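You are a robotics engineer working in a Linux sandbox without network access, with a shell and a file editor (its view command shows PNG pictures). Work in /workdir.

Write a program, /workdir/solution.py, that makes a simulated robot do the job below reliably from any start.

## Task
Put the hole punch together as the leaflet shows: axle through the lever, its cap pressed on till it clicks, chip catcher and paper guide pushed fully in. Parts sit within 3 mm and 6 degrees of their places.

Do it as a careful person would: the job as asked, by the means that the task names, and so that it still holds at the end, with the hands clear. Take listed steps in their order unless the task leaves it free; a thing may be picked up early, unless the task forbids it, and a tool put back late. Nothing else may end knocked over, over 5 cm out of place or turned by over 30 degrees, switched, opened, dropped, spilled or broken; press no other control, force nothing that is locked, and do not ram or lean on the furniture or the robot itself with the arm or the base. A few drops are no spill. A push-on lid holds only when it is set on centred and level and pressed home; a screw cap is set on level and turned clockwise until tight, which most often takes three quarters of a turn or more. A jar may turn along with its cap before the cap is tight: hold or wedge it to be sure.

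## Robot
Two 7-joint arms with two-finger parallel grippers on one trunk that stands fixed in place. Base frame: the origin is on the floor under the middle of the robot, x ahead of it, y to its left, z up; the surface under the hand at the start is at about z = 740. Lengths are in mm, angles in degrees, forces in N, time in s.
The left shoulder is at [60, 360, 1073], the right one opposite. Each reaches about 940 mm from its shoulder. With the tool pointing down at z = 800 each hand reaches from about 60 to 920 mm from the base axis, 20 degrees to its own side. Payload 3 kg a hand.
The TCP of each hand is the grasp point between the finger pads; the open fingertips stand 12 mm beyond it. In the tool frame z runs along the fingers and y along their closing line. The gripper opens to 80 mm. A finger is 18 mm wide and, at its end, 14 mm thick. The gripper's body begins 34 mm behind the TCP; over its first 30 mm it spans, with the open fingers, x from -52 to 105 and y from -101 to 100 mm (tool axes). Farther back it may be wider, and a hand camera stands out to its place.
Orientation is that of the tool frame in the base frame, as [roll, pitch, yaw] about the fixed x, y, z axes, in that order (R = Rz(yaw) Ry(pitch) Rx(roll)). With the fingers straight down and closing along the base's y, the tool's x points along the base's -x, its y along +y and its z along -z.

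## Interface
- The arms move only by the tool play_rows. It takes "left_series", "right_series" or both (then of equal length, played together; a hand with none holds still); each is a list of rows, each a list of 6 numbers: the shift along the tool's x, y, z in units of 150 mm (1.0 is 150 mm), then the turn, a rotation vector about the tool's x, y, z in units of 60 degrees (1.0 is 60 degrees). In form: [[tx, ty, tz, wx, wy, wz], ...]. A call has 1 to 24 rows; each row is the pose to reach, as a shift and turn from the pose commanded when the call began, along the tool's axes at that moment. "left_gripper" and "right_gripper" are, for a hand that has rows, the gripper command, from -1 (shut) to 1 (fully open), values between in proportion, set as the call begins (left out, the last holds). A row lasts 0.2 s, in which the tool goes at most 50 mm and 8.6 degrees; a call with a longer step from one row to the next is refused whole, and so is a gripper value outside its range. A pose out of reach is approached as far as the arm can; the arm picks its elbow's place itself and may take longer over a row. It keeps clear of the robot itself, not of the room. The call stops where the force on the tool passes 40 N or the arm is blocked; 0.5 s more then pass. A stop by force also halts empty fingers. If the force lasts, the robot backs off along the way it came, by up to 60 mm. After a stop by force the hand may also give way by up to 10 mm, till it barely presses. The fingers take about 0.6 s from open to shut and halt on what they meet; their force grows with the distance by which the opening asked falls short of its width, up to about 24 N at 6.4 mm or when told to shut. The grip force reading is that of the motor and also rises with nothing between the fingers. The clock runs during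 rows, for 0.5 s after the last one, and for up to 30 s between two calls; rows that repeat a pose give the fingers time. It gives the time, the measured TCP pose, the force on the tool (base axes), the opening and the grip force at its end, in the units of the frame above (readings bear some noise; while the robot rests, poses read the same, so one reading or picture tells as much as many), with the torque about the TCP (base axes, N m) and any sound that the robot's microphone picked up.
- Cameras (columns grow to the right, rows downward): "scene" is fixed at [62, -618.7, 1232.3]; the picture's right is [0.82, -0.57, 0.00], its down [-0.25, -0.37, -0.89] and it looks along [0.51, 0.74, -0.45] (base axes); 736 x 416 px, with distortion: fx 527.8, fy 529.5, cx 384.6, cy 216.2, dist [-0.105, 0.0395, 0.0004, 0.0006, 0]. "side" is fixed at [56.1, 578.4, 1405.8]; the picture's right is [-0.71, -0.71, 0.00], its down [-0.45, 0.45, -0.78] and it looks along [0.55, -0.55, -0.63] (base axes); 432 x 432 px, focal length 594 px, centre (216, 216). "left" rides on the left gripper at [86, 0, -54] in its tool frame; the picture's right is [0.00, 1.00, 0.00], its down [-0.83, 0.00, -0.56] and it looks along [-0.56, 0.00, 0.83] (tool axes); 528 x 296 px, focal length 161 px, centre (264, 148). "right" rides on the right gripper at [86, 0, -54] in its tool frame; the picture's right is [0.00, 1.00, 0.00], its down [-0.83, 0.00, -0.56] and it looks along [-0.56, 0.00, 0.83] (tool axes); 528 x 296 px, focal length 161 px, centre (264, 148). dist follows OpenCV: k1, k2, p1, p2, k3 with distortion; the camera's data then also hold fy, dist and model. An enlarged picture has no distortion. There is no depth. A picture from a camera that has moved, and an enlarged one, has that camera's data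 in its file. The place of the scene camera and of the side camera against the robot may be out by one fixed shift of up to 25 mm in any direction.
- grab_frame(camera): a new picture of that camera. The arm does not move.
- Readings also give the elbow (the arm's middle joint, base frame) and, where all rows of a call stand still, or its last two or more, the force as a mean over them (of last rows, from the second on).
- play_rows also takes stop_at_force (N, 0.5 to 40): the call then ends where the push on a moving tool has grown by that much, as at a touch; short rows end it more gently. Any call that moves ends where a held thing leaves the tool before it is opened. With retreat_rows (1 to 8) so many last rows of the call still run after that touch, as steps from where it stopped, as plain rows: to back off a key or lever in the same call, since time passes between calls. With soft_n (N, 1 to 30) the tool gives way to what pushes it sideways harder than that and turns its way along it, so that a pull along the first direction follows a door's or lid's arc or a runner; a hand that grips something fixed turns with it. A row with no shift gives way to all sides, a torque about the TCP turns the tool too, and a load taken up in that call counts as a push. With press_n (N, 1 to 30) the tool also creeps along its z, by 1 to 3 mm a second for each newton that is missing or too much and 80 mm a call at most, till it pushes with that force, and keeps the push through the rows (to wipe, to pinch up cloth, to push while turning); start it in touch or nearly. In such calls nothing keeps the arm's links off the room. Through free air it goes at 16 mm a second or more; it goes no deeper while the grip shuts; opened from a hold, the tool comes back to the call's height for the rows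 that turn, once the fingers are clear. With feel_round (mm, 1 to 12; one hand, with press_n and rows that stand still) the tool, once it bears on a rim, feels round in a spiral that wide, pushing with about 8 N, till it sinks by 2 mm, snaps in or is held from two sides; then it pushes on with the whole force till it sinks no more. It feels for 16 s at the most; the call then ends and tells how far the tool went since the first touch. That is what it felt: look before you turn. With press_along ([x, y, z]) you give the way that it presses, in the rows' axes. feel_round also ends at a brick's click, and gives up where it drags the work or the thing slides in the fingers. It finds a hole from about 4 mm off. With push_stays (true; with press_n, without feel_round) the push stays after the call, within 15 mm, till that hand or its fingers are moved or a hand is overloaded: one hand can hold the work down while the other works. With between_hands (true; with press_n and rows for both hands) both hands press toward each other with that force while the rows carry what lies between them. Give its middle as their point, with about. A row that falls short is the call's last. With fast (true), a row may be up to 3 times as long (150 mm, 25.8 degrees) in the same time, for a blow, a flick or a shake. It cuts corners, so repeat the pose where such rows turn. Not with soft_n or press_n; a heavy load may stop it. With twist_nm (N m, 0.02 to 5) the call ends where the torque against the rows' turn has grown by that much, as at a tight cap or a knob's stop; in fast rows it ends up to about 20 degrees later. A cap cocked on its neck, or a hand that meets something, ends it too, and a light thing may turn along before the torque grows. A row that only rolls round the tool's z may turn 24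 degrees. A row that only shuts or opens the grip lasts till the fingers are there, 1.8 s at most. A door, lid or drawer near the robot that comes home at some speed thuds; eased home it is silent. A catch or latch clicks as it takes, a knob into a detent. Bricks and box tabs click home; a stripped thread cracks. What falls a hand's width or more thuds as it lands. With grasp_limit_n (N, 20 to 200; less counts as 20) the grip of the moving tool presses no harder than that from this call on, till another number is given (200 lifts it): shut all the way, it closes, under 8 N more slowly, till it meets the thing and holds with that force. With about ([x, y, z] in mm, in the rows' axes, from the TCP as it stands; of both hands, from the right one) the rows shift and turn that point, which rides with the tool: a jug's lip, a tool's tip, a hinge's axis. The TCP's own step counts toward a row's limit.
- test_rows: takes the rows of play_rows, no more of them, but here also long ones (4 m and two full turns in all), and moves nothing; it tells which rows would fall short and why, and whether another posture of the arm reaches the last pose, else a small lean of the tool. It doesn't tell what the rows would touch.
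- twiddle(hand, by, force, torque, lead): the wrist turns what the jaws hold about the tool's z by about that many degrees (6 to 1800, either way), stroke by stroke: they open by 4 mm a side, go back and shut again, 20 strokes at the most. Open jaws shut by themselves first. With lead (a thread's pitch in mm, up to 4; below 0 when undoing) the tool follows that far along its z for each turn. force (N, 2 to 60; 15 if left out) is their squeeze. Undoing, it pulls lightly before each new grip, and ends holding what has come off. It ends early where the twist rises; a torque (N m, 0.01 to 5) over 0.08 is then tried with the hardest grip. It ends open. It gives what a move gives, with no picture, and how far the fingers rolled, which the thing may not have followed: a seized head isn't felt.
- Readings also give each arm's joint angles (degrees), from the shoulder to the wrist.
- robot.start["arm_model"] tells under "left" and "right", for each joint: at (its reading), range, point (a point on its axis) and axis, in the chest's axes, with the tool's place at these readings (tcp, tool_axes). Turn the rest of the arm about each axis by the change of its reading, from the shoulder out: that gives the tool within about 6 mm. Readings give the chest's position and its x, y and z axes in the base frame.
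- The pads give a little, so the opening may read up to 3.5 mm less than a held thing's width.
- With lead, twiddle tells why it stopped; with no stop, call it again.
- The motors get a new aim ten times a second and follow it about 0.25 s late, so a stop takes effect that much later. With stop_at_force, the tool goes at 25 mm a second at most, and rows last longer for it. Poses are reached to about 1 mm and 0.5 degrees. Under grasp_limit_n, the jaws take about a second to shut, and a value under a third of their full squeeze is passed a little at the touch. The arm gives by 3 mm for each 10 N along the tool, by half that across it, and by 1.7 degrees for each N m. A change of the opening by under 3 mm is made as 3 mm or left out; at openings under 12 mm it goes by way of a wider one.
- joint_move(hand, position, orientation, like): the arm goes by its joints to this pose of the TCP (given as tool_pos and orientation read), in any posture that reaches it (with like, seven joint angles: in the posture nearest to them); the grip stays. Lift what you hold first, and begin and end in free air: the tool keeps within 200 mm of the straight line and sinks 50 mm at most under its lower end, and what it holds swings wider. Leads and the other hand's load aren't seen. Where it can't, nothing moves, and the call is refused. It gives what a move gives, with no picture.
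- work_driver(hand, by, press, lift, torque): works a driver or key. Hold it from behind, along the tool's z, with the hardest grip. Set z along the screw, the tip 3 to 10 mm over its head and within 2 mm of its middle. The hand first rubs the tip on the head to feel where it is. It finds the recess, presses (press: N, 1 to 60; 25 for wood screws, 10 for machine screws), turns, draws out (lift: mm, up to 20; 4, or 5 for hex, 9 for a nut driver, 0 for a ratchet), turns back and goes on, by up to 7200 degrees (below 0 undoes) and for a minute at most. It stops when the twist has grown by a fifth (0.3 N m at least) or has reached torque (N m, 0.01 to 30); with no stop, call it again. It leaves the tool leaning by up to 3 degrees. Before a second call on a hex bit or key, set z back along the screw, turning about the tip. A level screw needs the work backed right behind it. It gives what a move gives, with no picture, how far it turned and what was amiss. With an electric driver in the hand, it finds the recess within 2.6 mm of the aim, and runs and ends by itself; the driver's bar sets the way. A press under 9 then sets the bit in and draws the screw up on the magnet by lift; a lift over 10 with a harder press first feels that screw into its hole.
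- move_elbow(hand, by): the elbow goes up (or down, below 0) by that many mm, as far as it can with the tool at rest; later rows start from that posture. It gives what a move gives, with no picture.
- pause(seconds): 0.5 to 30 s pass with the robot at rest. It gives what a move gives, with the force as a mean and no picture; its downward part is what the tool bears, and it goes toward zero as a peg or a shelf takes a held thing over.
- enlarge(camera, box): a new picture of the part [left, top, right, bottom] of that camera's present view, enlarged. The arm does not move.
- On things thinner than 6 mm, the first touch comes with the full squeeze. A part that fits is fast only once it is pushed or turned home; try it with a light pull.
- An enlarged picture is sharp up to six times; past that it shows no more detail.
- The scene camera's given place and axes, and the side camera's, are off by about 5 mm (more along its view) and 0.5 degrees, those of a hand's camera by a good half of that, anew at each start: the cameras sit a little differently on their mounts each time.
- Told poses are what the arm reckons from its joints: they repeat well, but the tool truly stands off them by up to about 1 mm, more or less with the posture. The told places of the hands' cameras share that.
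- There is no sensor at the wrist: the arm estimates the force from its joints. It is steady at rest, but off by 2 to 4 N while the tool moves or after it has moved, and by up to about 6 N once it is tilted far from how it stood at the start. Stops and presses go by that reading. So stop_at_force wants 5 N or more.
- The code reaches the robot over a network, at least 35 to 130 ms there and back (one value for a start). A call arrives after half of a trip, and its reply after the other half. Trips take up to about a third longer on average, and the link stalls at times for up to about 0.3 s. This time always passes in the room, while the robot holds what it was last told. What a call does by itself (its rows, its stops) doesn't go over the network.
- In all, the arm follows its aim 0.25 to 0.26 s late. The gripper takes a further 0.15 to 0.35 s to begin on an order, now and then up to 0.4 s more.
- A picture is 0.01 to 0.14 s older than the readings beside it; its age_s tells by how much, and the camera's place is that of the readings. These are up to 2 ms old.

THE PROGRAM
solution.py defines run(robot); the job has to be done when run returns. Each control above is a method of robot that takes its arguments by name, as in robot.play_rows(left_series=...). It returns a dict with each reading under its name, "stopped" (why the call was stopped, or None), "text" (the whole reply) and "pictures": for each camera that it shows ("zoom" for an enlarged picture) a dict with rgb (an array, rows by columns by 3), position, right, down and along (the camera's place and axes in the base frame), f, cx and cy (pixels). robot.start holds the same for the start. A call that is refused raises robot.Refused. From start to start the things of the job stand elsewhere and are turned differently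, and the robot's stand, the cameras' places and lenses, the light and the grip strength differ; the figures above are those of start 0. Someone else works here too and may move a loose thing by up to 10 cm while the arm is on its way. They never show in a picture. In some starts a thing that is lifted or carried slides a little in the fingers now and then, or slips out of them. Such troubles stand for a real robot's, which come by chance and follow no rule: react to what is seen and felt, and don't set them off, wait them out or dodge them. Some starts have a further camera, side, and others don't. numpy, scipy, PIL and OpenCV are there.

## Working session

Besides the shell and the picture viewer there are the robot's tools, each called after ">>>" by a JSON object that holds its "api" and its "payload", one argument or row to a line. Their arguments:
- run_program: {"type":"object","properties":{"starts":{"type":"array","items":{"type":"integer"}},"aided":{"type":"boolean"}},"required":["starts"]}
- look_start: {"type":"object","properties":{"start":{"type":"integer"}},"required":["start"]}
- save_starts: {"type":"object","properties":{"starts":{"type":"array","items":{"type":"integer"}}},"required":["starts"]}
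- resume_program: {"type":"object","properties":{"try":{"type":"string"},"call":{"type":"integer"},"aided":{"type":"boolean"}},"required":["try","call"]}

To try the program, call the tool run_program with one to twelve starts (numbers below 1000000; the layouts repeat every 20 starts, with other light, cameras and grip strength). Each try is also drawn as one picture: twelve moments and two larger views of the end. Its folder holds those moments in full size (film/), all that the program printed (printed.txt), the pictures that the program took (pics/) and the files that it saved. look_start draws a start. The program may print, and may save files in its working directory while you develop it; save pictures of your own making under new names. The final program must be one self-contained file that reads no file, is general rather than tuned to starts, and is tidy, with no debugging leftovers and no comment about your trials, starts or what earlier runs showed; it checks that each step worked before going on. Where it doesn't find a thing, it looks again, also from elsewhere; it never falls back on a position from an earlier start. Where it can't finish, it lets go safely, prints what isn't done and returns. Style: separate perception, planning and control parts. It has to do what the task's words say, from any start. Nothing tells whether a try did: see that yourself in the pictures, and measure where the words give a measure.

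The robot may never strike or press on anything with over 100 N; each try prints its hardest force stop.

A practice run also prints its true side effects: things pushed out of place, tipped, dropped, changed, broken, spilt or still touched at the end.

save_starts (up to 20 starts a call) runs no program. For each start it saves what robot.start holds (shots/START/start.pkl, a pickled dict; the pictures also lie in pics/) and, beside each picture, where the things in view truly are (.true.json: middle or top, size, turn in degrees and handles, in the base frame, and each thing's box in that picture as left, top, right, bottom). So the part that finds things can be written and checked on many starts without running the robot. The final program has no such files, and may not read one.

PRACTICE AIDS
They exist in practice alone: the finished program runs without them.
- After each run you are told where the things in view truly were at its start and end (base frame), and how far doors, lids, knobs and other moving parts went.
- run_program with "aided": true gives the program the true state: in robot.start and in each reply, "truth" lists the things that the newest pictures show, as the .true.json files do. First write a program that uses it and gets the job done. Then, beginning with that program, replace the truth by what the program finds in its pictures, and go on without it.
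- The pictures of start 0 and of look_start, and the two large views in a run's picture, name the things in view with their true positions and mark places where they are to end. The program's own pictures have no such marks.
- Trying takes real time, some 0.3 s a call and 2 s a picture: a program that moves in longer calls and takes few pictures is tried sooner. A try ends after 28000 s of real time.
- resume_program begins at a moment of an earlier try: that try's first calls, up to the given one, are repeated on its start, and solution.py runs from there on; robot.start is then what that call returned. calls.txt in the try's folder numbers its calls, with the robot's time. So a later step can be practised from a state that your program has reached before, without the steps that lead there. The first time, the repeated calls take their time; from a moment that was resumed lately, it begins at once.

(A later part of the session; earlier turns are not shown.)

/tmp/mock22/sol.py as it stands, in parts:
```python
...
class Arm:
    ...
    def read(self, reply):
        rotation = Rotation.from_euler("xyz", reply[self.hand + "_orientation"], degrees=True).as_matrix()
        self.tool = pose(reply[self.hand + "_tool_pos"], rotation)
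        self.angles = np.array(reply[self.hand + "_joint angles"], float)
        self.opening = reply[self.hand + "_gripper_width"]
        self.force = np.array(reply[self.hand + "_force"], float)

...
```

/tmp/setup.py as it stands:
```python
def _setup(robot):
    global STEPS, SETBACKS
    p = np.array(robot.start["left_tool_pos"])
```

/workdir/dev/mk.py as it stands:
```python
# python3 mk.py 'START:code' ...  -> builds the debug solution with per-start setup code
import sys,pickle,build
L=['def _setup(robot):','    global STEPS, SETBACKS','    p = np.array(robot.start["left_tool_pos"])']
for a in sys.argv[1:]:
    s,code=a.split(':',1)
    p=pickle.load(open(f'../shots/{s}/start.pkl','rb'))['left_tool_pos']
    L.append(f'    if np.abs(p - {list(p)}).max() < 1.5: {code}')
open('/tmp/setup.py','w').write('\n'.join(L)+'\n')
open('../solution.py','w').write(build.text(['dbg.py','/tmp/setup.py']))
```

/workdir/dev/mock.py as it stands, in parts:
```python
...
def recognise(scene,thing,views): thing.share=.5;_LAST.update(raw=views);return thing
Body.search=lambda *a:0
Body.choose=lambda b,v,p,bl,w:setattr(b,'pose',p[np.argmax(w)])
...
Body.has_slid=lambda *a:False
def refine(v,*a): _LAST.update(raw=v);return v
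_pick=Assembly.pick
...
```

```bash
cd /workdir/dev; cat src/22_scene.py src/24_search.py; cat dbg.py
```

```text
# ======================================================================================================================
# Perception: what is known of the scene
# ======================================================================================================================

KIT = {"lever": 1, "catcher": 1, "guide": 1, "axle": 1, "pin": 2, "cap": 1, "spring": 2}
KIT_ORDER = {kind: rank for rank, kind in enumerate(KIT)}
ROUND = ("spring", "pin", "axle", "cap")
SMALL = ("spring", "pin", "cap")
BALANCE = {"lever": 30, "catcher": 85, "guide": 85, "axle": 93, "pin": 35, "cap": 9, "spring": 10}
UPRIGHT = turn(Y, -90)
TABLE_HEIGHT = 740.0


class Thing:
    """A part of the kit; once it is fitted, it has a `seat` on the frame and is `short` of home by so much."""

    def __init__(self, kind, place):
        self.kind, self.pose, self.shape = kind, place, SHAPES[kind]
        self.evidence = self.share = self.short = 0.0
        self.seat, self.clicked = None, False

    @property
    def middle(self):
        return apply(self.pose, self.shape.middle)

    def overlaps(self, other):
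        return any(np.mean(a.shape.distance(apply(inverse(a.pose) @ b.pose, b.shape.skin())) < 2.5) > 0.3
                   for a, b in ((self, other), (other, self)))


def levelled(kind, place):
    """A round part's pose, spun about its axis so that its y is horizontal."""
    if kind not in ROUND:
        return place
    side, top = across(place[:3, 0])
    return pose(place[:3, 3], np.column_stack([place[:3, 0], side, top]))


def end_for_end(kind, place):
    return place @ pose(2 * SHAPES[kind].middle[0] * X) @ turn(Z, 180)


def flattened(place, height):
    """The pose of something that stands flat at a height."""
    return pose((*place[:2, 3], height)) @ turn(Z, np.degrees(np.arctan2(place[1, 0], place[0, 0])))


class Scene:
    """The board, the frame, the parts and the things that stand about them."""

    def __init__(self):
        self.board = self.frame = self.leaflet = None
        self.clutter = self.bumps = np.zeros((0, 3))
        self.things, self.mistakes = [], []

    @property
    def table(self):
        return self.board[2, 3] - BOARD_THICKNESS

    def move_frame(self, place):
        self.frame = flattened(place, self.board[2, 3])
        for thing in self.things:
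            if thing.seat is not None:
                thing.pose = self.frame @ thing.seat.before(thing.short)

    def loose(self, kind):
        return [thing for thing in self.things if thing.kind == kind and thing.seat is None]

    def fitted(self, kind):
        return [thing for thing in self.things if thing.kind == kind and thing.seat is not None]

    def free_seats(self, kind):
        return [seat for seat in SEATS[kind] if not any(thing.seat is seat for thing in self.things)]

    def dismiss(self, thing):
        """Forgets a part that is not there, and keeps it from being found again."""
        self.things.remove(thing)
        self.mistakes.append(thing)

    def forgive(self):
        """Forgets the finds that were dismissed and the places at which the fingers met something."""
        self.mistakes, self.bumps = [], self.bumps[:0]

    def solids(self, without=()):
        """Shapes and poses of what stands on the board."""
        parts = [(thing.shape, thing.pose) for thing in self.things if thing not in without]
        return [(SHAPES["frame"], self.frame)] + parts + [(SHAPES["bushings"], self.board)]

    def surroundings(self):
        return [(SHAPES["board"], self.board)] + [(SHAPES["leaflet"], self.leaflet)] * (self.leaflet is not None)

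    def has_room_for(self, thing):
        """Whether a loose part at its pose would be outside the frame and the larger parts."""
        skin = apply(thing.pose, thing.shape.skin())
        small = [other for other in self.things if other is thing or KIT_ORDER[other.kind] > KIT_ORDER[thing.kind]]
        return all(np.mean(shape.distance(apply(inverse(place), skin)) < -1.5) < 0.15
                   for shape, place in self.solids(small)[:-1])

    def ground(self, points, inset=0.0):
        """The height of the table, board or frame under each point."""
        heights = [SHAPES[kind].heights(apply(inverse(place), points), inset) + place[2, 3]
                   for kind, place in (("board", self.board), ("frame", self.frame))]
        return np.maximum(np.max(heights, axis=0), self.table)

    def settle(self, kind, place, tipping=24):
        """The pose in which a part comes to rest if it is let down from this one and may tip by so much."""
        balance = pose(BALANCE[kind] * X)
        poses = [place @ balance @ turn(Y, pitch) @ inverse(balance) for pitch in np.arange(-tipping, tipping + 1, 2.0)]
        points = np.array([apply(p, np.vstack([SHAPES[kind].corners, SHAPES[kind].skin(7.0)])) for p in poses])
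        hover = (points[..., 2] - self.ground(points.reshape(-1, 3), 1.5).reshape(len(poses), -1)).min(axis=1)
        return shifted(poses[hover.argmax()], -hover.max() * Z)

    def snap(self, kind, place):
        """A small part's pose, put right where it is nearly upright or nearly at rest on the ground."""
        if kind not in SMALL:
            return place
        middle, upright = SHAPES[kind].middle, abs(place[2, 0]) > 0.95
        if upright:
            place = pose(apply(place, middle)) @ turn(Y, -90 * np.sign(place[2, 0])) @ pose(-middle)
        settled = self.settle(kind, levelled(kind, place), 0 if upright else 6)
        return settled if np.linalg.norm(apply(settled, middle) - apply(place, middle)) < 3.5 else place


# ======================================================================================================================
# Perception: finding things
# ======================================================================================================================

TINTS = {"lever": "red", "pin": "gold", "cap": "black", "spring": "steel", "axle": "grey", "catcher": "grey", "guide": "grey"}
RADII = {"spring": 6, "cap": 5, "pin": 14}
IN_HAND, SLIP, ASKEW = np.array([(2, 0.5, 2, 1.5, 5, 1.5), (6, 0, 6, 0, 12, 0), (0, 1, 0, 5, 0, 3)])
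EVIDENCE = operator.attrgetter("evidence")
RESTS = {"axle": pose((104.5, -102, 18.3)) @ turn(Z, -90), "cap": pose((-21, -263, 13.9)) @ turn(Z, 90)}


class TopView:
    """A view laid out flat on a horizontal plane, with x along its columns and y along its rows."""

    def __init__(self, view, low, high, level, cell=1.0):
        self.view, self.level, self.cell = view, level, cell
        x, y = np.meshgrid(np.arange(low[0], high[0], cell), np.arange(low[1], high[1], cell))
        self.points = np.dstack([x, y, np.full(x.shape, level)])
        self.pixels = view.project(self.points)
        self.valid = view.holds(self.pixels, 6)
        self.wanted = np.ones(x.shape, bool)
        self.rgb = sample(view.smooth, self.pixels)

    def mask(self, name):
        return (tint(name, self.rgb / self.view.grey) & self.valid).astype(np.float32)

    def cover(self, solids, border=2):
        """Takes the cells that these solids hide out of the search."""
        hidden = np.zeros(self.valid.shape, np.uint8)
        for shape, place in solids:
            for rings in shape.rings:
                corners, eye = apply(place, np.vstack(rings)), self.view.camera[:3, 3]
                flat = eye + (corners - eye) * (eye[2] - self.level) / np.maximum(eye[2] - corners[:, 2:], 10)
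                cells = (flat - self.points[0, 0])[:, :2] / self.cell
                cv2.fillConvexPoly(hidden, cv2.convexHull(cells.astype(np.int32)), 1)
        self.valid = self.valid & ~cv2.dilate(hidden, np.ones((2 * border + 1,) * 2)).astype(bool)

    def peaks(self, scores, count, apart):
        """The cells with the highest scores, each well away from the better ones."""
        scores = np.where(self.valid & self.wanted, scores, 0).astype(np.float32)
        for _ in range(count):
            cell = np.unravel_index(scores.argmax(), scores.shape)
            if scores[cell] <= 0:
                return
            yield cell
            cv2.circle(scores, cell[::-1], apart, 0, -1)

    def match(self, shape, colour, count):
        """The places of its middle, and the headings, at which a level shape's outline and colour fit best."""
        eye = shape.middle + 5000 * Z
        points = shape.edge_points(eye)
        seen = (np.abs(shape.tangents[:, 2]) < 0.5) & ~shape.hides(points, eye)
        spots = (points[seen] - shape.middle) @ (1, 1j, 0) / 2
        doubled = -(shape.tangents[seen, :2] @ (1, 1j)) ** 2
        field = edge_field(sample((self.view.matte if shape.shiny else self.view).smooth, self.pixels)) * self.valid * cv2.dilate(self.mask(colour), np.ones((5, 5)))
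        field = cv2.GaussianBlur(np.dstack([field.real, field.imag]), (0, 0), 1.3)[::2, ::2]
        half, headings, scores = int(shape.extent / 2) + 2, np.arange(0, 360, 4), []
        for spin in np.exp(1j * np.radians(headings)):
            kernel = np.zeros((2 * half + 1,) * 2, np.complex64)
            cells = np.round(spots * spin)
            kernel[cells.imag.astype(int) + half, cells.real.astype(int) + half] = doubled * spin ** 2
            scores.append(cv2.filter2D(field[..., 0], -1, kernel.real, borderType=cv2.BORDER_CONSTANT)
                          + cv2.filter2D(field[..., 1], -1, kernel.imag, borderType=cv2.BORDER_CONSTANT))
        best = np.kron(np.max(scores, axis=0), np.ones((2, 2)))[:self.valid.shape[0], :self.valid.shape[1]]
        return [(self.points[i, j], headings[np.argmax([s[i // 2, j // 2] for s in scores])])
                for i, j in self.peaks(best, count, 40)]

    def centroid(self, weights, spot, radius):
        weights = weights * (np.linalg.norm(self.points - spot, axis=2) < radius)
        return np.tensordot(weights, self.points) / weights.sum() if weights.any() else spot

    def blobs(self, weights, size, count, least):
        """The middles of the strongest blobs."""
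        density = cv2.GaussianBlur((weights * self.valid).astype(np.float32), (0, 0), size / 4)
        return [self.points[cell] for cell in self.peaks(density - least, count, int(size))]


def postures_of(kind):
    """The rotations in which a small round part may rest."""
    lying = [turn(Z, heading) for heading in range(0, 180 if kind == "spring" else 360, 10 if kind == "pin" else 15)]
    return lying + [UPRIGHT] + [inverse(UPRIGHT)] * (kind != "spring")


def guesses(kind, top):
    """Rough places of a kind of part: where its middle is seen, and the rotations worth trying there."""
    mask = top.mask(TINTS[kind])
    if kind == "pin":
        spots = [top.centroid(mask, spot, radius) for spot in top.blobs(mask, 30, 2, 0.15) for radius in (42, 22)]
    elif kind == "cap":
        spots = top.blobs(mask - 1.5 * cv2.blur(mask, (45, 45)), 22, 2, 0.2)
    elif kind == "spring":
        shade = top.rgb.mean(axis=2) / top.view.grey.mean()
        spots = top.blobs(np.minimum(np.abs(cv2.GaussianBlur(shade, (0, 0), 2.0) - shade), 0.25) * mask, 20, 4, 0.025)
    else:
        return [(spot, [turn(Z, heading + more) for more in (-1.5, 0, 1.5, 178.5, 180, 181.5)])
                for spot, heading in top.match(SHAPES[kind], TINTS[kind], 2)]
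    return [(spot, postures_of(kind)) for spot in spots]


def rest_along(scene, kind, eye, spot, rotation, tipping):
    """The resting pose of a part whose middle lies on the ray from the eye through the spot."""
    shape, middle = SHAPES[kind], spot
    for _ in range(2):
        place = pose(middle) @ rotation @ pose(-shape.middle)
        if kind == "pin" and rotation[2, 0] > 0.9:
            place = shifted(place, (scene.board[2, 3] - place[2, 3]) * Z)
        else:
            place = scene.settle(kind, place, tipping)
        settled = apply(place, shape.middle)
        middle = eye + (spot - eye) * (settled[2] - eye[2]) / (spot[2] - eye[2])
    return shifted(place, middle - settled)


def slide_onto(view, kind, place, radius):
    """Moves a pose across the view to where the picture bears it out best; also returns the evidence."""
    outline = Outline(view, SHAPES[kind], inverse(view.camera) @ place)
    evidence, _, shift = outline.slide(radius, TINTS.get(kind))
    return shifted(place, view.camera[:3, :2] @ shift / outline.scale), evidence


def appraise(views, kind, place):
    """A part at this pose, with the evidence for it in the views and the share of its outline that they bear out."""
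    outlines = [Outline(view, SHAPES[kind], inverse(view.camera) @ place) for view in views]
    evidence, shares = np.array([outline.slide(1.0, TINTS.get(kind))[:2] for outline in outlines]).T
    lengths = [outline.lengths.sum() for outline in outlines]
    thing = Thing(kind, levelled(kind, place))
    thing.evidence, thing.share = evidence.sum(), shares @ lengths / max(sum(lengths), 30)
    return thing


def closer_fit(views, kind, place, spreads=(3, 3, 2, 3, 3, 4)):
    body = Body(SHAPES[kind], place, spreads)
    return appraise(refine(views, [body], (3, 2, 1.5, 1, 0.7), views[0].station), kind, body.pose)


def identify(scene, kind, views, spot, rotations, radius):
    """The best fit of a resting part round a spot of the first view."""
    view, shape, eye = views[0], SHAPES[kind], views[0].camera[:3, 3]
    tries = []
    for rotation, tipping in itertools.product(rotations, (24,) if kind in SMALL else (24, 0)):
        place, evidence = slide_onto(view, kind, rest_along(scene, kind, eye, spot, rotation, tipping), radius)
        tries.append((place, rotation, evidence + sum(slide_onto(other, kind, place, 3)[1] for other in views[1:])))
    found = []
    for (place, rotation, _), tipping in itertools.product(sorted(tries, key=lambda item: -item[2])[:3], (24, 0)):
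        place = rest_along(scene, kind, eye, apply(place, shape.middle), rotation, tipping)
        found.append(closer_fit(views, kind, slide_onto(view, kind, place, 4)[0], (3, 3, 0.7, 2, 2, 6)))
    return max(found, key=EVIDENCE)


def right_way_round(views, place, expected):
    """The cap's pose or that pose end for end, going by where its dark hole is seen, or else by the expected pose."""
    rings = np.multiply.outer((2.5, 6.8), [(0, np.cos(t), np.sin(t)) for t in np.arange(16) * np.pi / 8])

    def evidence(option):
        total = 0.02 * option[:3, 0] @ expected[:3, 0]
        for view in views:
            pixels = view.project(apply(slide_onto(view, "cap", option, 2.5)[0], rings))
            inner, outer = np.log(sample(view.smooth.mean(axis=2), pixels) + 2)
            eye = view.camera[:3, 3]
            facing = option[:3, 0] @ unit(option[:3, 3] - eye)
            if facing > 0.25 and not hidden(option[None, :3, 3], eye, view.blockers, SHAPES["cap"])[0]:
                total += facing * np.clip(np.percentile(outer, 25) - np.median(inner) - 0.45, -0.45, 0.6)
        return total

    return max(place, end_for_end("cap", place), key=evidence)


def recognise(scene, thing, views):
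    """The best fit of a part in close views: near the pose that it is thought to have, or at rest in another."""
< truncated lines 295-364 >
... wanted, found = KIT[kind] - len(scene.fitted(kind)), scene.loose(kind)
    likely = [*likely, scene.board @ RESTS[kind]] if kind in RESTS else likely
    for top in tops * (wanted > 0):
        found += [identify(scene, kind, [top.view], spot, rotations, RADII.get(kind, 18)) for spot, rotations in guesses(kind, top)]
        for place in likely:
            found.append(appraise([top.view], kind, slide_onto(top.view, kind, place, 4)[0]))
            found[-1].evidence *= 1.5
    scene.things = [thing for thing in scene.things if thing not in found]
    for thing in sorted(found, key=EVIDENCE, reverse=True):
        others = [other for other in scene.things + scene.mistakes if other.kind == kind]
        plausible = thing.share > least_share and not any(map(thing.overlaps, others)) and scene.has_room_for(thing)
        if plausible and len(scene.loose(kind)) < wanted:
            scene.things.append(thing)


def hiding_places(scene, last_seen):
    """Spots to search when a part is not seen from above: on and round the frame, then all over the table."""
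    near = apply(scene.frame, [(110, 25, 0), (110, -25, 0), (-25, 10, 21), (-25, -10, 21), (20, 95, 0), (20, -95, 0)])
    far = apply(scene.board, [(x, y, 0) for x in (-110, 70, -290) for y in (0, -180, 180, -360, 360)])
    return [spot for spots in (near, far) for spot in sorted(spots, key=lambda spot: np.linalg.norm(spot - last_seen))]


def blue_spot(views, height):
    """Roughly where the frame is, going by its colour."""
    spots = []
    for view in views:
        eye = view.camera[:3, 3]
        top = TopView(view, eye[:2] - (350, 600), eye[:2] + 600, height + 35, 5.0)
        spots += [(cv2.GaussianBlur(top.mask("blue"), (0, 0), 10), top)]
    density, top = max(spots, key=lambda item: item[0].max())
    cell = np.unravel_index(density.argmax(), density.shape)
    return top.points[cell] - 35 * Z if density[cell] > 0.2 else None


def find_frame(scene, views, spot):
    """The frame's pose: where it was last seen, or round a rough place with any heading; None if it is at neither."""
    def closer(place, bonus):
        body, seen = Body(SHAPES["frame"], place, (5, 5, 0.5, 0.1, 0.1, 3)), [copy.copy(view) for view in views]
        for view in seen:
            view.blockers = view.blockers + [(thing.shape, place @ thing.seat.pose) for thing in scene.things if thing.seat]
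        body.search(seen, (6, 6, 0, 0, 0, 4), (1.5, 1.5, 1, 1, 1, 1), 1.5)
        return body.share(refine(seen, [body], (3, 2, 1.5, 1))) + bonus, body.pose

    fits = [(0.22, None)] + ([] if scene.frame is None else [closer(scene.frame, 0.1)])
    if spot is not None:
        bodies = [Body(SHAPES["frame"], pose(spot) @ turn(Z, yaw), None) for yaw in range(-180, 180, 12)]
        best = max(bodies, key=lambda body: body.search(views, (45, 45, 0, 0, 0, 4), (5, 5, 1, 1, 1, 4), 4)[0][1])
        fits.append(closer(best.pose, 0))
    return max(fits, key=lambda fit: fit[0])[1]


def find_board(views, frame):
    """The pose of the board on which the frame stands."""
    body = Body(SHAPES["board"], flattened(frame, frame[2, 3]), (3, 3, 0.05, 0.02, 0.02, 1))
    body.search(views, (70, 70, 0, 0, 0, 6), (5, 5, 1, 1, 1, 1.5), 4)
    refine(views, [body], (6, 4, 2, 1.5))
    return flattened(body.pose, frame[2, 3])


def ring_contrast(view, inner, outer, places):
    """For each pose, how much brighter the picture is at the inner points than at the outer ones."""
    brightness, total = cv2.GaussianBlur(np.log(view.smooth.mean(axis=2) + 10), (0, 0), 0.8), 0
    pixels = [view.project(np.einsum("nij,mj->nmi", places[:, :3, :3], ring) + places[:, None, :3, 3]) for ring in (inner, outer)]
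    step = sample(brightness, pixels[0]) - sample(brightness, pixels[1])
    return (np.clip(step, -0.3, 0.3) * view.holds(pixels[0]) * view.holds(pixels[1])).sum(axis=1)


def find_leaflet(scene, views):
    """The pose of the bright card behind the board, if there is one."""
    shape = SHAPES["leaflet"]
    inward = np.cross(shape.tangents, shape.planes[0, 4, :3])
    inward *= np.sign(np.sum(inward * (shape.points.mean(axis=0) - shape.points), axis=1))[:, None]
    place = scene.board @ pose((220, 0, -BOARD_THICKNESS))
    for width, steps in ((10, (8, 12, 3)), (3, (1.5, 2, 0.5))):
        grid = itertools.product(np.arange(-11, 12) * steps[0], np.arange(-12, 13) * steps[1], np.arange(-5, 6) * steps[2])
        places = np.array([place @ pose((x, y, 0)) @ turn(Z, yaw) for x, y, yaw in grid])
        contrast = sum(ring_contrast(view, shape.points + width * inward, shape.points - width * inward, places) for view in views)
        place = places[contrast.argmax()]
    return place if contrast.max() > 5 else None


def find_clutter(scene, views):
    """Points on the heap of cloth beside the board, taken to rise steeply from its rim."""
    points = [np.zeros((0, 3))]
    for view in views:
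        eye = view.camera[:3, 3]
        top = TopView(view, eye[:2] - (350, 500), eye[:2] + 500, scene.table, 5.0)
        heap = cv2.morphologyEx(top.mask("teal").astype(np.uint8), cv2.MORPH_CLOSE, np.ones((3, 3)))
        inside = cv2.distanceTransform(cv2.morphologyEx(heap, cv2.MORPH_OPEN, np.ones((5, 5))), cv2.DIST_L2, 3) * top.cell
        chosen = (inside > 0) & (np.sign(top.points[..., 1] - scene.board[1, 3]) == np.sign(eye[1] - scene.board[1, 3]))
        points.append(top.points[chosen] + np.outer(np.minimum(1.5 * inside[chosen], 150), Z))
    return np.vstack(points)

# ---- development tracing
import time, pickle, traceback, os
np.set_printoptions(precision=2, suppress=True, linewidth=200)
_T0 = time.time(); _N = [0]; _LOG = []
_F = open('trace.txt', 'w')
def _say(*a): print('[%d|%.0f]' % (_N[0], time.time() - _T0), *a, flush=True, file=_F)
def _desc(T):
    l, y = lean_and_yaw(T); z = T[:3, 2]
    return '%s lean%.0f@%.0f yaw%.0f' % (np.round(T[:3, 3]).astype(int), np.linalg.norm(l), np.degrees(np.arctan2(z[1], z[0])), y)
def _wrap(cls, name, after=None, before=None):
    f = getattr(cls, name) if cls else globals()[name]
    def g(*a, **k):
        b = before(*a, **k) if before else None
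        r = f(*a, **k)
        if after: after(r, b, *a, **k)
        return r
    if cls: setattr(cls, name, g)
    else: globals()[name] = g
def _draw(views, bodies, name):
    ims = []
    for v in views:
        im = np.clip(v.rgb[:, :, ::-1] * min(2.0, 120 / v.rgb.mean()), 0, 255).astype(np.uint8).copy()
        for b in bodies:
            s = Sighting(v, b.shape, b.carrier(v) @ b.pose, 0.3)
            for p, o, w in zip(s.pixels, s.offsets, s.strengths):
                cv2.circle(im, (int(p[0] * 8), int(p[1] * 8)), 7, (0, 255, 0) if abs(o) < 1.3 and w > 0.1 else (255, 0, 255), -1, cv2.LINE_AA, 3)
        ims.append(cv2.resize(im, (528, 296))[::-1, ::-1])
    cols = min(3, len(ims)); ims += [0 * ims[0]] * (-len(ims) % cols)
    cv2.imwrite('d%03d_%s.jpg' % (_N[0], name), np.vstack([np.hstack(ims[i:i + cols]) for i in range(0, len(ims), cols)]), [1, 90])
_KIND = {id(s): k for k, s in SHAPES.items()}
def _pack(v):
    return dict(rgb=np.clip(v.rgb, 0, 255).astype(np.uint8), f=v.focal, cx=v.centre[0] + .5, cy=v.centre[1] + .5, camera=v.camera, tools=v.tools, station=id(v.station),
                blockers=[(_KIND.get(id(s)) or 2 * np.abs(s.corners[:, 1]).min(), p) for s, p in v.blockers])
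_KEEP = []
def _keep(kind, views, **k):
    _KEEP.extend(v.station for v in views)
    pickle.dump(dict(views=[_pack(v) for v in views], **k), open('v%03d_%s.pkl' % (_N[0], kind), 'wb'))
def _scene(sc): return (sc.frame, sc.board, sc.leaflet, sc.clutter, [(t.kind, t.pose, t.seat is not None) for t in sc.things])
def _gap(arm):
    a, r = arm.kinematics.balls(arm.angles); b, q = arm.other.kinematics.balls(arm.other.angles)
    return round((np.linalg.norm(a[0][:, None] - b[0], axis=2) - r[:, None] - q).min())
def _post(arm): return 'q%s d%s gap %s' % (np.round(arm.angles).astype(int), np.round(arm.angles - arm.kinematics.postures(arm.tool[None])[0][0]).astype(int)[[2, 4, 6]], _gap(arm))
def _call(r, b, arm, control, **k):
    _N[0] += 1
    snd = [l for l in arm.reply['text'].split('\n') if 'heard' in l.lower() or 'short' in l.lower() or 'reach' in l.lower()]
    r = r and r[:18]
    if r or snd or 'stop_at_force' in k and k['stop_at_force'] > 10 :
        _say('  call', arm.hand, {a: v for a, v in k.items() if 'series' not in a}, 'stopped:', r, snd, arm.tool[:3, 3], 'F', arm.force, 'Fo', arm.other.force, 'w', arm.opening)
    odd = [l for l in arm.reply['text'].split('\n') if l and not l.startswith(('stops so far', 'left_', 'right_', 't:', 'chest', 'left joints', 'right joints')) and l not in snd]
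    if odd and not r: _say('   text', str(odd)[:200])
    if any('reach' in l for l in snd): _say('   angles', arm.angles, arm.other.angles, 'gap', _gap(arm))
_wrap(Arm, 'call', _call)
def _count(*a, **k): _N[0] += 1
_wrap(Arm, 'enlargement', _count); _wrap(Arm, 'wide_view', _count)
_wrap(Arm, 'calibrate', lambda r, b, a: _say('mount', a.hand, as_six(inverse(MOUNT) @ a.mount)))
_wrap(Arm, 'reach', lambda r, b, a, t, *x, **k: max(gap(a.tool, t)) > 0.6 and _say('  reach left', as_six(inverse(t) @ a.tool), 'F', a.force))
_wrap(Arm, 'jaws', lambda r, b, a, o: o == 0 and _say('  shut', a.hand, a.opening, a.reply[a.hand + '_finger_force']))
_wrap(Cell, 'survey', lambda r, b, c: _say('survey', as_six(c.scene.frame), ' '.join('%s%s %.2f' % (t.kind, np.round(t.middle).astype(int), t.share) for t in c.scene.things if t.seat is None)))
_LAST = {}
_wrap(None, 'refine', lambda r, b, v, bodies, *a, **k: _LAST.update(views=r, bodies=bodies, raw=v))
def _inspect(r, b, c, t):
    _say('inspect', t.kind, r, t.middle, 'axis', t.pose[:3, 0], 'share %.2f' % t.share)
    _draw(_LAST['raw'], [Body(t.shape, t.pose, None)], 'inspect_' + t.kind); _keep('inspect', _LAST['raw'], part=t.kind, before=b, after=t.pose, scene=_scene(c.scene))
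_wrap(Cell, 'inspect', _inspect, lambda c, t: t.pose)
def _plan(p, b, sc, arms, t, seats):
    pickle.dump((_scene(sc), t.kind, t.pose), open('p%03d_plan.pkl' % _N[0], 'wb'))
    _say('plan', t.kind, p and '%s %.1f %s -> %s g%s %s' % (p.arm.hand, p.cost, _desc(p.origin @ p.grasp), 'PINCH w%.1f' % p.width if p.goal is None else _desc(p.goal @ p.grasp), p.grasp[:3, 3], 'short %.0f' % p.short if p.seat else 'STAGING'))
_wrap(None, 'plan_transfer', _plan)
def _share(r, b, body, views):
    k = _KIND[id(body.shape)]
    if views is not _LAST['views'] or body.hand: return
    _say('  share', k, '%.2f %.0f' % (r[0] / r[1], r[0]), as_six(body.pose) if not body.hand else 'in hand %s' % np.r_[body.pose[:3, 3], body.pose[:3, 0]])
    if k != 'frame': _draw(views, _LAST['bodies'], k + ('%d' % round(10 * body.spreads[0]) if body.hand else ''))
_wrap(Body, 'support', _share)
def _posed(c, arm, views):
    vs = c.sightings if c.sightings[0] is c.last_sight else [c.last_sight] + [copy.copy(v) for v in views[1:]]
    if vs is not c.sightings:
        for v in vs[1:]: v.camera = c.watcher
    _draw(vs, [c.frame, arm.load], _KIND[id(arm.load.shape)])
    return '%.2f' % arm.load.share(vs)
def _premeasure(c, arm, views, again=False):
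    _keep('measure', views, last=_pack(c.last_sight), frame=c.frame.pose, watcher=c.watcher, again=again, load=arm.load.pose, part=_KIND[id(arm.load.shape)], hand=arm.hand, trusted=id(arm.station), scene=_scene(c.scene))
    return c.frame.pose, arm.load.pose
_wrap(Assembly, 'measure', lambda r, b, c, arm, views, **k: _say('measure dframe', as_six(inverse(b[0]) @ c.frame.pose), 'dload', as_six(arm.load.pose @ inverse(b[1])), 'part', (inverse(c.frame.pose) @ arm.tool @ arm.load.pose)[:3, [3, 0]].T.ravel(), _posed(c, arm, views)), _premeasure)
_wrap(Cell, 'two_views', lambda r, b, c, *a: _LAST.update(two=r))
_examine0 = Assembly.examine
def _examine(c, t, *a):
    seat, sc, p = t.seat, _scene(c.scene), t.pose
    try: _examine0(c, t, *a)
    finally:
        _say('examine', t.kind, 'short %.1f share %.2f' % (t.short, t.share), as_six(inverse(c.frame.pose @ seat.pose) @ t.pose))
        _keep('examine', _LAST['two'], part=t.kind, before=p, after=t.pose, frame=c.frame.pose, scene=sc, seat=seat.pose)
Assembly.examine = _examine
def _searched(r, b, c, spot, kind):
    _say('search_at', spot, [(t.middle, round(t.share, 2), round(t.evidence)) for t in c.scene.loose(kind)])
_wrap(Cell, 'search_at', _searched)
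SETBACKS = 4
_wrap(Cell, 'face', lambda r, b, c, arm, *a, **k: _say('  face', arm.hand, _desc(arm.tool), _post(arm)))
_wrap(Assembly, 'touch', lambda r, b, c, arm, *a, **k: _say('  touch', arm.hand, _desc(arm.tool), arm.force, _post(arm)))
_wrap(Body, 'has_slid', lambda r, b, *a: _say('  slid', r))
Cell.follow = staticmethod((lambda f: lambda arm, poses, **k: (f(arm, poses, **k), max(gap(arm.tool, poses[-1])) > 2.5 and _say('  MISS', arm.hand, as_six(inverse(poses[-1]) @ arm.tool), arm.force, _post(arm)))[0])(Cell.follow))
_wrap(Assembly, 'line_up', lambda r, b, c: r or _say('  NOT IN'))
_wrap(Arm, 'raise_elbow', lambda r, b, arm: b is not arm.angles and _say('  elbow', arm.hand, b.round(), _post(arm)), lambda arm: arm.angles)
_wrap(Arm, 'straighten', None, lambda arm: _say('  straighten', arm.hand, _post(arm)))
_wrap(None, 'plan_route', lambda r, b, arm, te, t, *a: r is None and _say('  NOROUTE', arm.hand, _desc(arm.tool), '->', _desc(t), _post(arm)))
_wrap(None, 'add_parts', None, lambda sc, kind, tops, *a: (len(a) < 2 or kind == 'lever') and _keep('search' if len(a) < 2 else 'survey', [t.view for t in tops], part=kind, scene=_scene(sc), level=tops[0].level, low=tops[0].points[0, 0]))
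_wrap(Setback, '__init__', lambda r, b, e, *a: _say('SETBACK', *a))
def _checkpoint(r, b, c, t):
    pickle.dump(dict(scene=_scene(c.scene), mounts=[a.mount for a in c.arms], start=_LAST['start']), open('c%03d_%s.pkl' % (_N[0], t.kind), 'wb'))
_wrap(Assembly, 'secure', _checkpoint)
def _restore(r, b, c, robot):
    _LAST['start'] = {k: robot.start[k] for k in ('arm_model', 'chest position', 'chest axes')}
    if '_CHECK' in globals():
        sc = c.scene; sc.frame, sc.board, sc.leaflet, sc.clutter, th = _CHECK['scene']
        for k, p, s in th:
            x = Thing(k, p); sc.things.append(x)
            if s: x.seat = min(SEATS[k], key=lambda q: np.linalg.norm((sc.frame @ q.pose)[:3, 3] - p[:3, 3]))
        for a, m in zip(c.arms, _CHECK['mounts']): a.mount = m
        _N[0] = _CHECK['call']
        if _CHECK.get('quick'):
            w = c.work
            def work():
                c.work = w
                for _ in range(3 * len(c.missing())):
                    if c.missing(): c.fit(c.missing()[0])
                c.clear_hands()
            c.work = work
_wrap(Assembly, '__init__', _restore)
_run = run
def run(robot):
    _say('cwd', os.getcwd(), robot.start['left_tool_pos'])
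    if '_setup' in globals(): _setup(robot)
    if '_CHECK' in globals(): robot.start.update(_CHECK['start'])
    try: _run(robot)
    except Exception: _say(traceback.format_exc()[-900:])
```

```bash
cd /workdir/dev; export OMP_NUM_THREADS=1 OPENBLAS_NUM_THREADS=1
python3 - <<'E'
s=open('mock.py').read()
s=s.replace("Body.search=lambda *a:0","Body.search=lambda b,*a:[(b.pose,1)]")
s=s.replace("_LAST.update(raw=v);return v","_LAST.update(raw=v,views=None);return v")
open('mock.py','w').write(s)
E
sed -n 165,250p src/24_search.py; time timeout 550 python3 mock.py 22 | tail -40
```

```text
        return total

    return max(place, end_for_end("cap", place), key=evidence)


def recognise(scene, thing, views):
    """The best fit of a part in close views: near the pose that it is thought to have, or at rest in another."""
    kind, views = thing.kind, sorted(views, key=lambda view: view.camera[2, 2])
    body, middle = Body(thing.shape, thing.pose, None), pose(thing.shape.middle)
    body.search(views, (4.5, 4.5, 3, 0, 0, 3), np.full(6, 1.5), 1.5)
    found = [closer_fit(views, kind, body.pose)]

    def shake(limits, steps):
        body.pose = max(found, key=EVIDENCE).pose
        poses = np.array([body.pose @ middle @ nudge(six) @ inverse(middle) for six in grid(limits, steps)])
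        return [closer_fit(views, kind, place) for place, _ in body.choose(views, poses, 1.5)]

    if kind in SMALL:
        found.append(identify(scene, kind, views, thing.middle, postures_of(kind), 8))
    else:
        found += shake((36, 4.5, 3, 0, 0, 2), (1.5, 1.5, 3, 1, 1, 1))
        best = max(found, key=EVIDENCE)
        heading = flattened(shifted(best.pose, -best.pose[:3, 3]), 0)
        found.append(identify(scene, kind, views, best.middle, [heading, heading @ turn(Z, 180)], 8))
        for _ in range(0 if kind in ROUND else 2):
            found += shake((0, 4.5, 6, 20, 10, 0), (1, 1.5, 1.5, 5, 1.25, 1))
    best = max(found, key=EVIDENCE)
    if kind == "cap":
        best.pose = right_way_round(views, best.pose, thing.pose)
    return best


def grip_guesses(kind, load, expected, views, slip, askew):
    """Poses in the hand, with their spreads, that are worth a closer fit; the first view is that hand's own.

    The part may have slid and swung between the pads by `slip` times the usual, and a large one may sit askew.
    """
    freedom = np.array([1, 1, 1, 1, 0.15 if kind == "cap" else 1, 1])
    swing = 80 / max(np.linalg.norm(apply(expected, load.shape.corners), axis=1).max(), 20)
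    bodies = [Body(load.shape, expected, None, load.hand) for _ in range(1 + (askew and kind not in SMALL))]
    for body in bodies[1:]:
        body.search(views[:1], ASKEW, np.full(6, 0.5), 0.8)
    for body in bodies:
        found = body.search(views, SLIP * freedom * slip, (1.2, 1, 1.2, 1, swing, 1), 1.2, 0.05 / load.shape.trust ** 0.6)
        for place, _ in found[:1 if kind in SMALL else 3]:
            yield place, IN_HAND * freedom * min(slip, 1)


def top_view(scene, view, low, high, level):
    """A top view in which what is known to stand on the table is left out of the search."""
    top = TopView(view, low, high, level)
    on_frame = int(level > scene.frame[2, 3] + 20)
    top.cover(scene.solids()[on_frame:-1] + scene.surroundings()[1:])
    return top


def find_parts(scene, views):
    """Replaces the scene's loose parts by those that the views show best."""
    before = [thing for thing in scene.things if thing.seat is None]
    scene.things = [thing for thing in scene.things if thing.seat is not None]
    for view in views:
        view.blockers = list(view.blockers) + scene.solids()
    tops = []
    for view in views:
        eye, middle = view.camera[:3, 3], scene.board[:3, 3]
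        top = top_view(scene, view, (middle[0] - 390, eye[1] - 330), (middle[0] + 200, eye[1] + 330), middle[2] + 6)
        top.wanted = (top.points[..., 1] - middle[1]) * np.sign(eye[1] - middle[1]) > -25
        tops.append(top)
    for kind in KIT:
        add_parts(scene, kind, tops, CHANCE, [thing.pose for thing in before if thing.kind == kind])
        for top in tops:
            top.cover([(thing.shape, thing.pose) for thing in scene.loose(kind)])


def add_parts(scene, kind, tops, least_share, likely=()):
    """Looks for a kind of part in top views and at its likely poses, and keeps as many of the best finds as the kit has."""
    wanted, found = KIT[kind] - len(scene.fitted(kind)), scene.loose(kind)
    likely = [*likely, scene.board @ RESTS[kind]] if kind in RESTS else likely
    for top in tops * (wanted > 0):
        found += [identify(scene, kind, [top.view], spot, rotations, RADII.get(kind, 18)) for spot, rotations in guesses(kind, top)]
        for place in likely:
            found.append(appraise([top.view], kind, slide_onto(top.view, kind, place, 4)[0]))
            found[-1].evidence *= 1.5
    scene.things = [thing for thing in scene.things if thing not in found]
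    for thing in sorted(found, key=EVIDENCE, reverse=True):
        others = [other for other in scene.things + scene.mistakes if other.kind == kind]
[0|0] cwd /tmp/mock22 [452.3, 252.1, 1094.0]
[9|8] plan spring right 0.6 [590 132 766] lean11@18 yaw18 -> [645  76 811] lean11@-0 yaw-0 g[18.  0.  0.] short 0
[46|17] plan spring left 0.7 [670 135 766] lean11@-90 yaw90 -> [641  -4 811] lean11@-0 yaw180 g[18.  0.  5.] short 0
[88|24] plan pin right 2.8 [442  42 756] lean48@-28 yaw152 -> [639  80 821] lean45@-36 yaw-36 g[47.1  0.   8. ] short 0
[133|30] plan pin left 2.5 [426 -38 756] lean40@58 yaw-122 -> [639  -9 819] lean45@36 yaw36 g[45.1  0.   8. ] short 0
[180|35] plan lever left 0.5 [659 239 772] lean1@24 yaw-90 -> [621  36 839] lean0@0 yaw0 g[66.22  0.   11.6 ] short 0
[235|41] plan axle right 2.4 [ 706 -216  773] lean22@90 yaw-90 -> [688 -43 833] lean22@90 yaw-90 g[150.2   0.    6. ] short 0
[268|43]   touch left [687 112 830] lean40@-90 yaw-90 [0. 0. 0.] q[  -5   42   24  103   42   36 -113] d[ 7 -6  3] gap 174
[285|46] plan cap left 0.9 [ 583 -218  764] lean1@180 yaw180 -> [687 110 829] lean0@-90 yaw-90 g[12.4  0.   2. ] short 0
[307|49]   touch right [688 -54 833] lean30@90 yaw90 [0. 0. 0.] q[  4  43  20  99  28  33 -94] d[ 5 -5  3] gap 104
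[323|51]   touch right [688 -53 835] lean20@90 yaw-90 [0. 0. 0.] q[16 41  8 97 22 36 95] d[0 0 0] gap 432
[326|52]   touch left [687 132 832] lean30@-90 yaw-90 [0. 0. 0.] q[  -1   39   19  104   32   35 -103] d[ 5 -4  3] gap 71
[345|55] plan catcher right 1.7 [ 456 -195  764] lean4@165 yaw81 -> [646 -78 768] lean0@90 yaw90 g[123.   0.  16.] short 45
[375|57]   touch left [636 112 764] lean50@-90 yaw90 [0. 0. 0.] q[ -8  47  25 108  62  36  44] d[ 8 -6  2] gap 152
[391|60]   touch left [636 112 764] lean50@-90 yaw90 [0. 0. 0.] q[ -7  47  24 108  63  36  44] d[ 8 -6  2] gap 522
[395|60]   touch right [ 646 -104  770] lean40@90 yaw-90 [0. 0. 0.] q[ -4  45  24 108  50  29  58] d[ 9 -8  4] gap 126
[414|64] plan guide left 2.3 [445 336 771] lean1@74 yaw-28 -> [587 143 775] lean0@-90 yaw-90 g[137.4   0.   23. ] short 0
[445|65]   touch right [586 -41 766] lean40@90 yaw-90 [0. 0. 0.] q[ -1  44  30 115  58  20  55] d[10 -9  5] gap 145

real	1m8.143s
user	1m7.305s
sys	0m0.463s
```

```bash
cd /workdir/dev; cp -r src src_bak8; python3 mk.py
```

```text
(no output)
```

>>> {"api": "run_program", "payload": {
  "starts": [123,121,126,134]
}}

```text
start 123: the program ran to its end; ended at 1801 s after 992 calls; force stops 0; side effects: none; picture: runs/024_start123/film.png
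truly, at the start (base frame, mm): return spring middle [556.0, 14.0, 747.0], turned -90.0 degrees; punch pin middle [561.0, 152.0, 750.0], turned -80.0 degrees; return spring middle [594.0, 74.0, 758.0], turned 41.0 degrees; punch pin middle [538.0, -251.0, 746.0], turned 46.0 degrees; punch lever middle [733.0, 195.0, 760.0], turned -38.0 degrees; lever axle middle [804.0, -191.0, 766.0], turned -180.0 degrees; chip catcher middle [719.0, -376.0, 753.0], turned -25.0 degrees; paper guide middle [553.0, 252.0, 754.0], turned -112.0 degrees; axle cap middle [679.0, -269.0, 761.0], turned 146.0 degrees; teal t-shirt middle [662.0, 427.0, 784.0], its own corners (two of the hem, then the upper outer ends) [[670.0, 333.0, 743.0], [644.0, 437.0, 742.0], [791.0, 347.0, 752.0], [603.0, 358.0, 741.0]], the middle of its top edge [694.0, 537.0, 744.0], 12% lying open; punch kit board middle [700.0, -15.0, 754.0], turned -90.0 degrees; punch frame middle [730.0, -15.0, 795.0], turned -90.0 degrees
truly, at the end (base frame, mm): return spring middle [746.0, 26.0, 803.0], turned 140.0 degrees; punch pin middle [747.0, 26.0, 798.0], turned 55.0 degrees; return spring middle [747.0, -53.0, 803.0], turned -83.0 degrees; punch pin middle [747.0, -53.0, 798.0], turned 138.0 degrees; punch lever middle [726.0, -13.0, 837.0], turned -90.0 degrees; lever axle middle [789.0, -16.0, 826.0], turned -180.0 degrees; chip catcher middle [700.0, -310.0, 765.0], turned -66.0 degrees; paper guide middle [553.0, 252.0, 754.0], turned -112.0 degrees; axle cap middle [789.0, 57.0, 826.0], turned -180.0 degrees; teal t-shirt middle [662.0, 427.0, 784.0], its own corners (two of the hem, then the upper outer ends) [[670.0, 333.0, 743.0], [644.0, 437.0, 742.0], [791.0, 347.0, 752.0], [603.0, 358.0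, 741.0]], the middle of its top edge [694.0, 537.0, 744.0], 12% lying open
truly, parts that move: clipboard clip turns from 0 (shut) to 30 (open) degrees: -0 at the start, -0 to -0 on the way, -0 at the end
Setback: a move was stopped: stopped in row 8 (right hand): the held thing left the tool; the commanded pose is now the measured one.
Setback: no catcher is to be found.
Setback: no catcher is to be found.
Setback: no catcher is to be found.
Not done: catcher, guide

start 121: the program ran to its end; ended at 1240 s after 662 calls; force stops 0; side effects: none; picture: runs/024_start121/film.png
truly, at the start (base frame, mm): return spring middle [583.0, 86.0, 758.0], turned 28.0 degrees; punch pin middle [737.0, 137.0, 754.0], turned -91.0 degrees; return spring middle [539.0, 73.0, 758.0], turned 50.0 degrees; punch pin middle [701.0, -182.0, 754.0], turned 180.0 degrees; punch lever middle [710.0, 237.0, 771.0], turned -180.0 degrees; lever axle middle [754.0, -141.0, 766.0], turned -180.0 degrees; chip catcher middle [612.0, -163.0, 761.0], turned -7.0 degrees; paper guide middle [540.0, 327.0, 762.0], turned -152.0 degrees; axle cap middle [629.0, -219.0, 761.0], turned 146.0 degrees; punch frame middle [680.0, 35.0, 795.0], turned -90.0 degrees; punch kit board middle [650.0, 35.0, 754.0], turned -90.0 degrees; teal t-shirt middle [612.0, 477.0, 784.0], its own corners (two of the hem, then the upper outer ends) [[620.0, 383.0, 743.0], [594.0, 487.0, 742.0], [741.0, 397.0, 752.0], [553.0, 408.0, 741.0]], the middle of its top edge [644.0, 587.0, 744.0], 12% lying open
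truly, at the end (base frame, mm): return spring middle [695.0, 0.0, 803.0], turned -133.0 degrees; punch pin middle [693.0, 80.0, 798.0], turned 67.0 degrees; return spring middle [693.0, 79.0, 803.0], turned -93.0 degrees; punch pin middle [696.0, 0.0, 798.0], turned 121.0 degrees; punch lever middle [672.0, 40.0, 837.0], turned -88.0 degrees; lever axle middle [736.0, 39.0, 826.0], turned -178.0 degrees; chip catcher middle [694.0, 28.0, 765.0], turned -88.0 degrees; paper guide middle [635.0, 80.0, 766.0], turned -88.0 degrees; axle cap middle [733.0, 112.0, 826.0], turned -178.0 degrees; teal t-shirt middle [612.0, 477.0, 783.0], its own corners (two of the hem, then the upper outer ends) [[620.0, 383.0, 743.0], [594.0, 487.0, 742.0], [741.0, 397.0, 752.0], [553.0, 408.0, 741.0]], the middle of its top edge [644.0, 587.0, 744.0], 12% lying open

start 126: the program ran to its end; ended at 1501 s after 774 calls; force stops 0; side effects: none; picture: runs/024_start126/film.png
truly, at the start (base frame, mm): return spring middle [797.0, 128.0, 747.0], turned 92.0 degrees; punch pin middle [515.0, 218.0, 751.0], turned 161.0 degrees; return spring middle [509.0, 153.0, 750.0], turned -175.0 degrees; punch pin middle [545.0, -154.0, 752.0], turned 129.0 degrees; punch lever middle [710.0, 337.0, 771.0], turned -180.0 degrees; lever axle middle [754.0, -41.0, 766.0], turned -180.0 degrees; chip catcher middle [465.0, 92.0, 753.0], turned -86.0 degrees; paper guide middle [522.0, 388.0, 762.0], turned -151.0 degrees; axle cap middle [629.0, -119.0, 761.0], turned 146.0 degrees; teal t-shirt middle [612.0, 577.0, 784.0], its own corners (two of the hem, then the upper outer ends) [[620.0, 483.0, 743.0], [594.0, 587.0, 742.0], [741.0, 497.0, 752.0], [553.0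, 508.0, 741.0]], the middle of its top edge [644.0, 687.0, 744.0], 12% lying open; punch kit board middle [650.0, 135.0, 754.0], turned -90.0 degrees; punch frame middle [680.0, 135.0, 795.0], turned -90.0 degrees
truly, at the end (base frame, mm): return spring middle [698.0, 177.0, 803.0], turned -40.0 degrees; punch pin middle [699.0, 98.0, 798.0], turned -73.0 degrees; return spring middle [698.0, 97.0, 803.0], turned -173.0 degrees; punch pin middle [699.0, 178.0, 798.0], turned 148.0 degrees; punch lever middle [677.0, 136.0, 837.0], turned -89.0 degrees; lever axle middle [740.0, 135.0, 826.0], turned -179.0 degrees; chip catcher middle [467.0, 92.0, 753.0], turned -88.0 degrees; paper guide middle [522.0, 388.0, 762.0], turned -151.0 degrees; axle cap middle [629.0, -119.0, 761.0], turned 146.0 degrees; teal t-shirt middle [612.0, 577.0, 784.0], its own corners (two of the hem, then the upper outer ends) [[620.0, 483.0, 743.0], [594.0, 587.0, 742.0], [741.0, 497.0, 752.0], [553.0, 508.0, 741.0]], the middle of its top edge [644.0, 687.0, 744.0], 12% lying open
Setback: the spring does not go in.
Setback: the spring does not go in.
Setback: the lever is no longer there.
Setback: the axle does not go home.
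Not done: axle, cap, catcher, guide

start 134: the program ran to its end; ended at 1659 s after 939 calls; force stops 0; side effects: none; picture: runs/024_start134/film.png
truly, at the start (base frame, mm): return spring middle [547.0, 285.0, 758.0], turned -74.0 degrees; punch pin middle [500.0, 115.0, 772.0], turned -90.0 degrees; return spring middle [515.0, 206.0, 758.0], turned 39.0 degrees; punch pin middle [585.0, -87.0, 754.0], turned -80.0 degrees; punch lever middle [660.0, 337.0, 771.0], turned -180.0 degrees; lever axle middle [704.0, -41.0, 766.0], turned -180.0 degrees; chip catcher middle [564.0, -225.0, 753.0], turned 81.0 degrees; paper guide middle [486.0, 413.0, 762.0], turned -172.0 degrees; axle cap middle [579.0, -119.0, 761.0], turned 146.0 degrees; teal t-shirt middle [562.0, 577.0, 784.0], its own corners (two of the hem, then the upper outer ends) [[570.0, 483.0, 743.0], [544.0, 587.0, 742.0], [691.0, 497.0, 752.0], [503.0, 508.0, 741.0]], the middle of its top edge [594.0, 687.0, 744.0], 12% lying open; punch frame middle [630.0, 135.0, 795.0], turned -90.0 degrees; punch kit board middle [600.0, 135.0, 754.0], turned -90.0 degrees
truly, at the end (base frame, mm): return spring middle [647.0, 108.0, 803.0], turned -91.0 degrees; punch pin middle [647.0, 108.0, 798.0], turned -141.0 degrees; return spring middle [645.0, 186.0, 803.0], turned 71.0 degrees; punch pin middle [644.0, 187.0, 798.0], turned 63.0 degrees; punch lever middle [624.0, 146.0, 837.0], turned -88.0 degrees; lever axle middle [687.0, 146.0, 826.0], turned -178.0 degrees; chip catcher middle [647.0, 136.0, 765.0], turned -88.0 degrees; paper guide middle [486.0, 414.0, 762.0], turned -172.0 degrees; axle cap middle [685.0, 220.0, 826.0], turned -178.0 degrees; teal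 t-shirt middle [562.0, 577.0, 784.0], its own corners (two of the hem, then the upper outer ends) [[570.0, 483.0, 743.0], [544.0, 587.0, 742.0], [691.0, 497.0, 752.0], [503.0, 508.0, 741.0]], the middle of its top edge [594.0, 687.0, 744.0], 12% lying open
Setback: the arm does not get there.
Setback: the guide cannot be gripped.
Setback: no guide is to be found.
Setback: no guide is to be found.
Not done: guide
```

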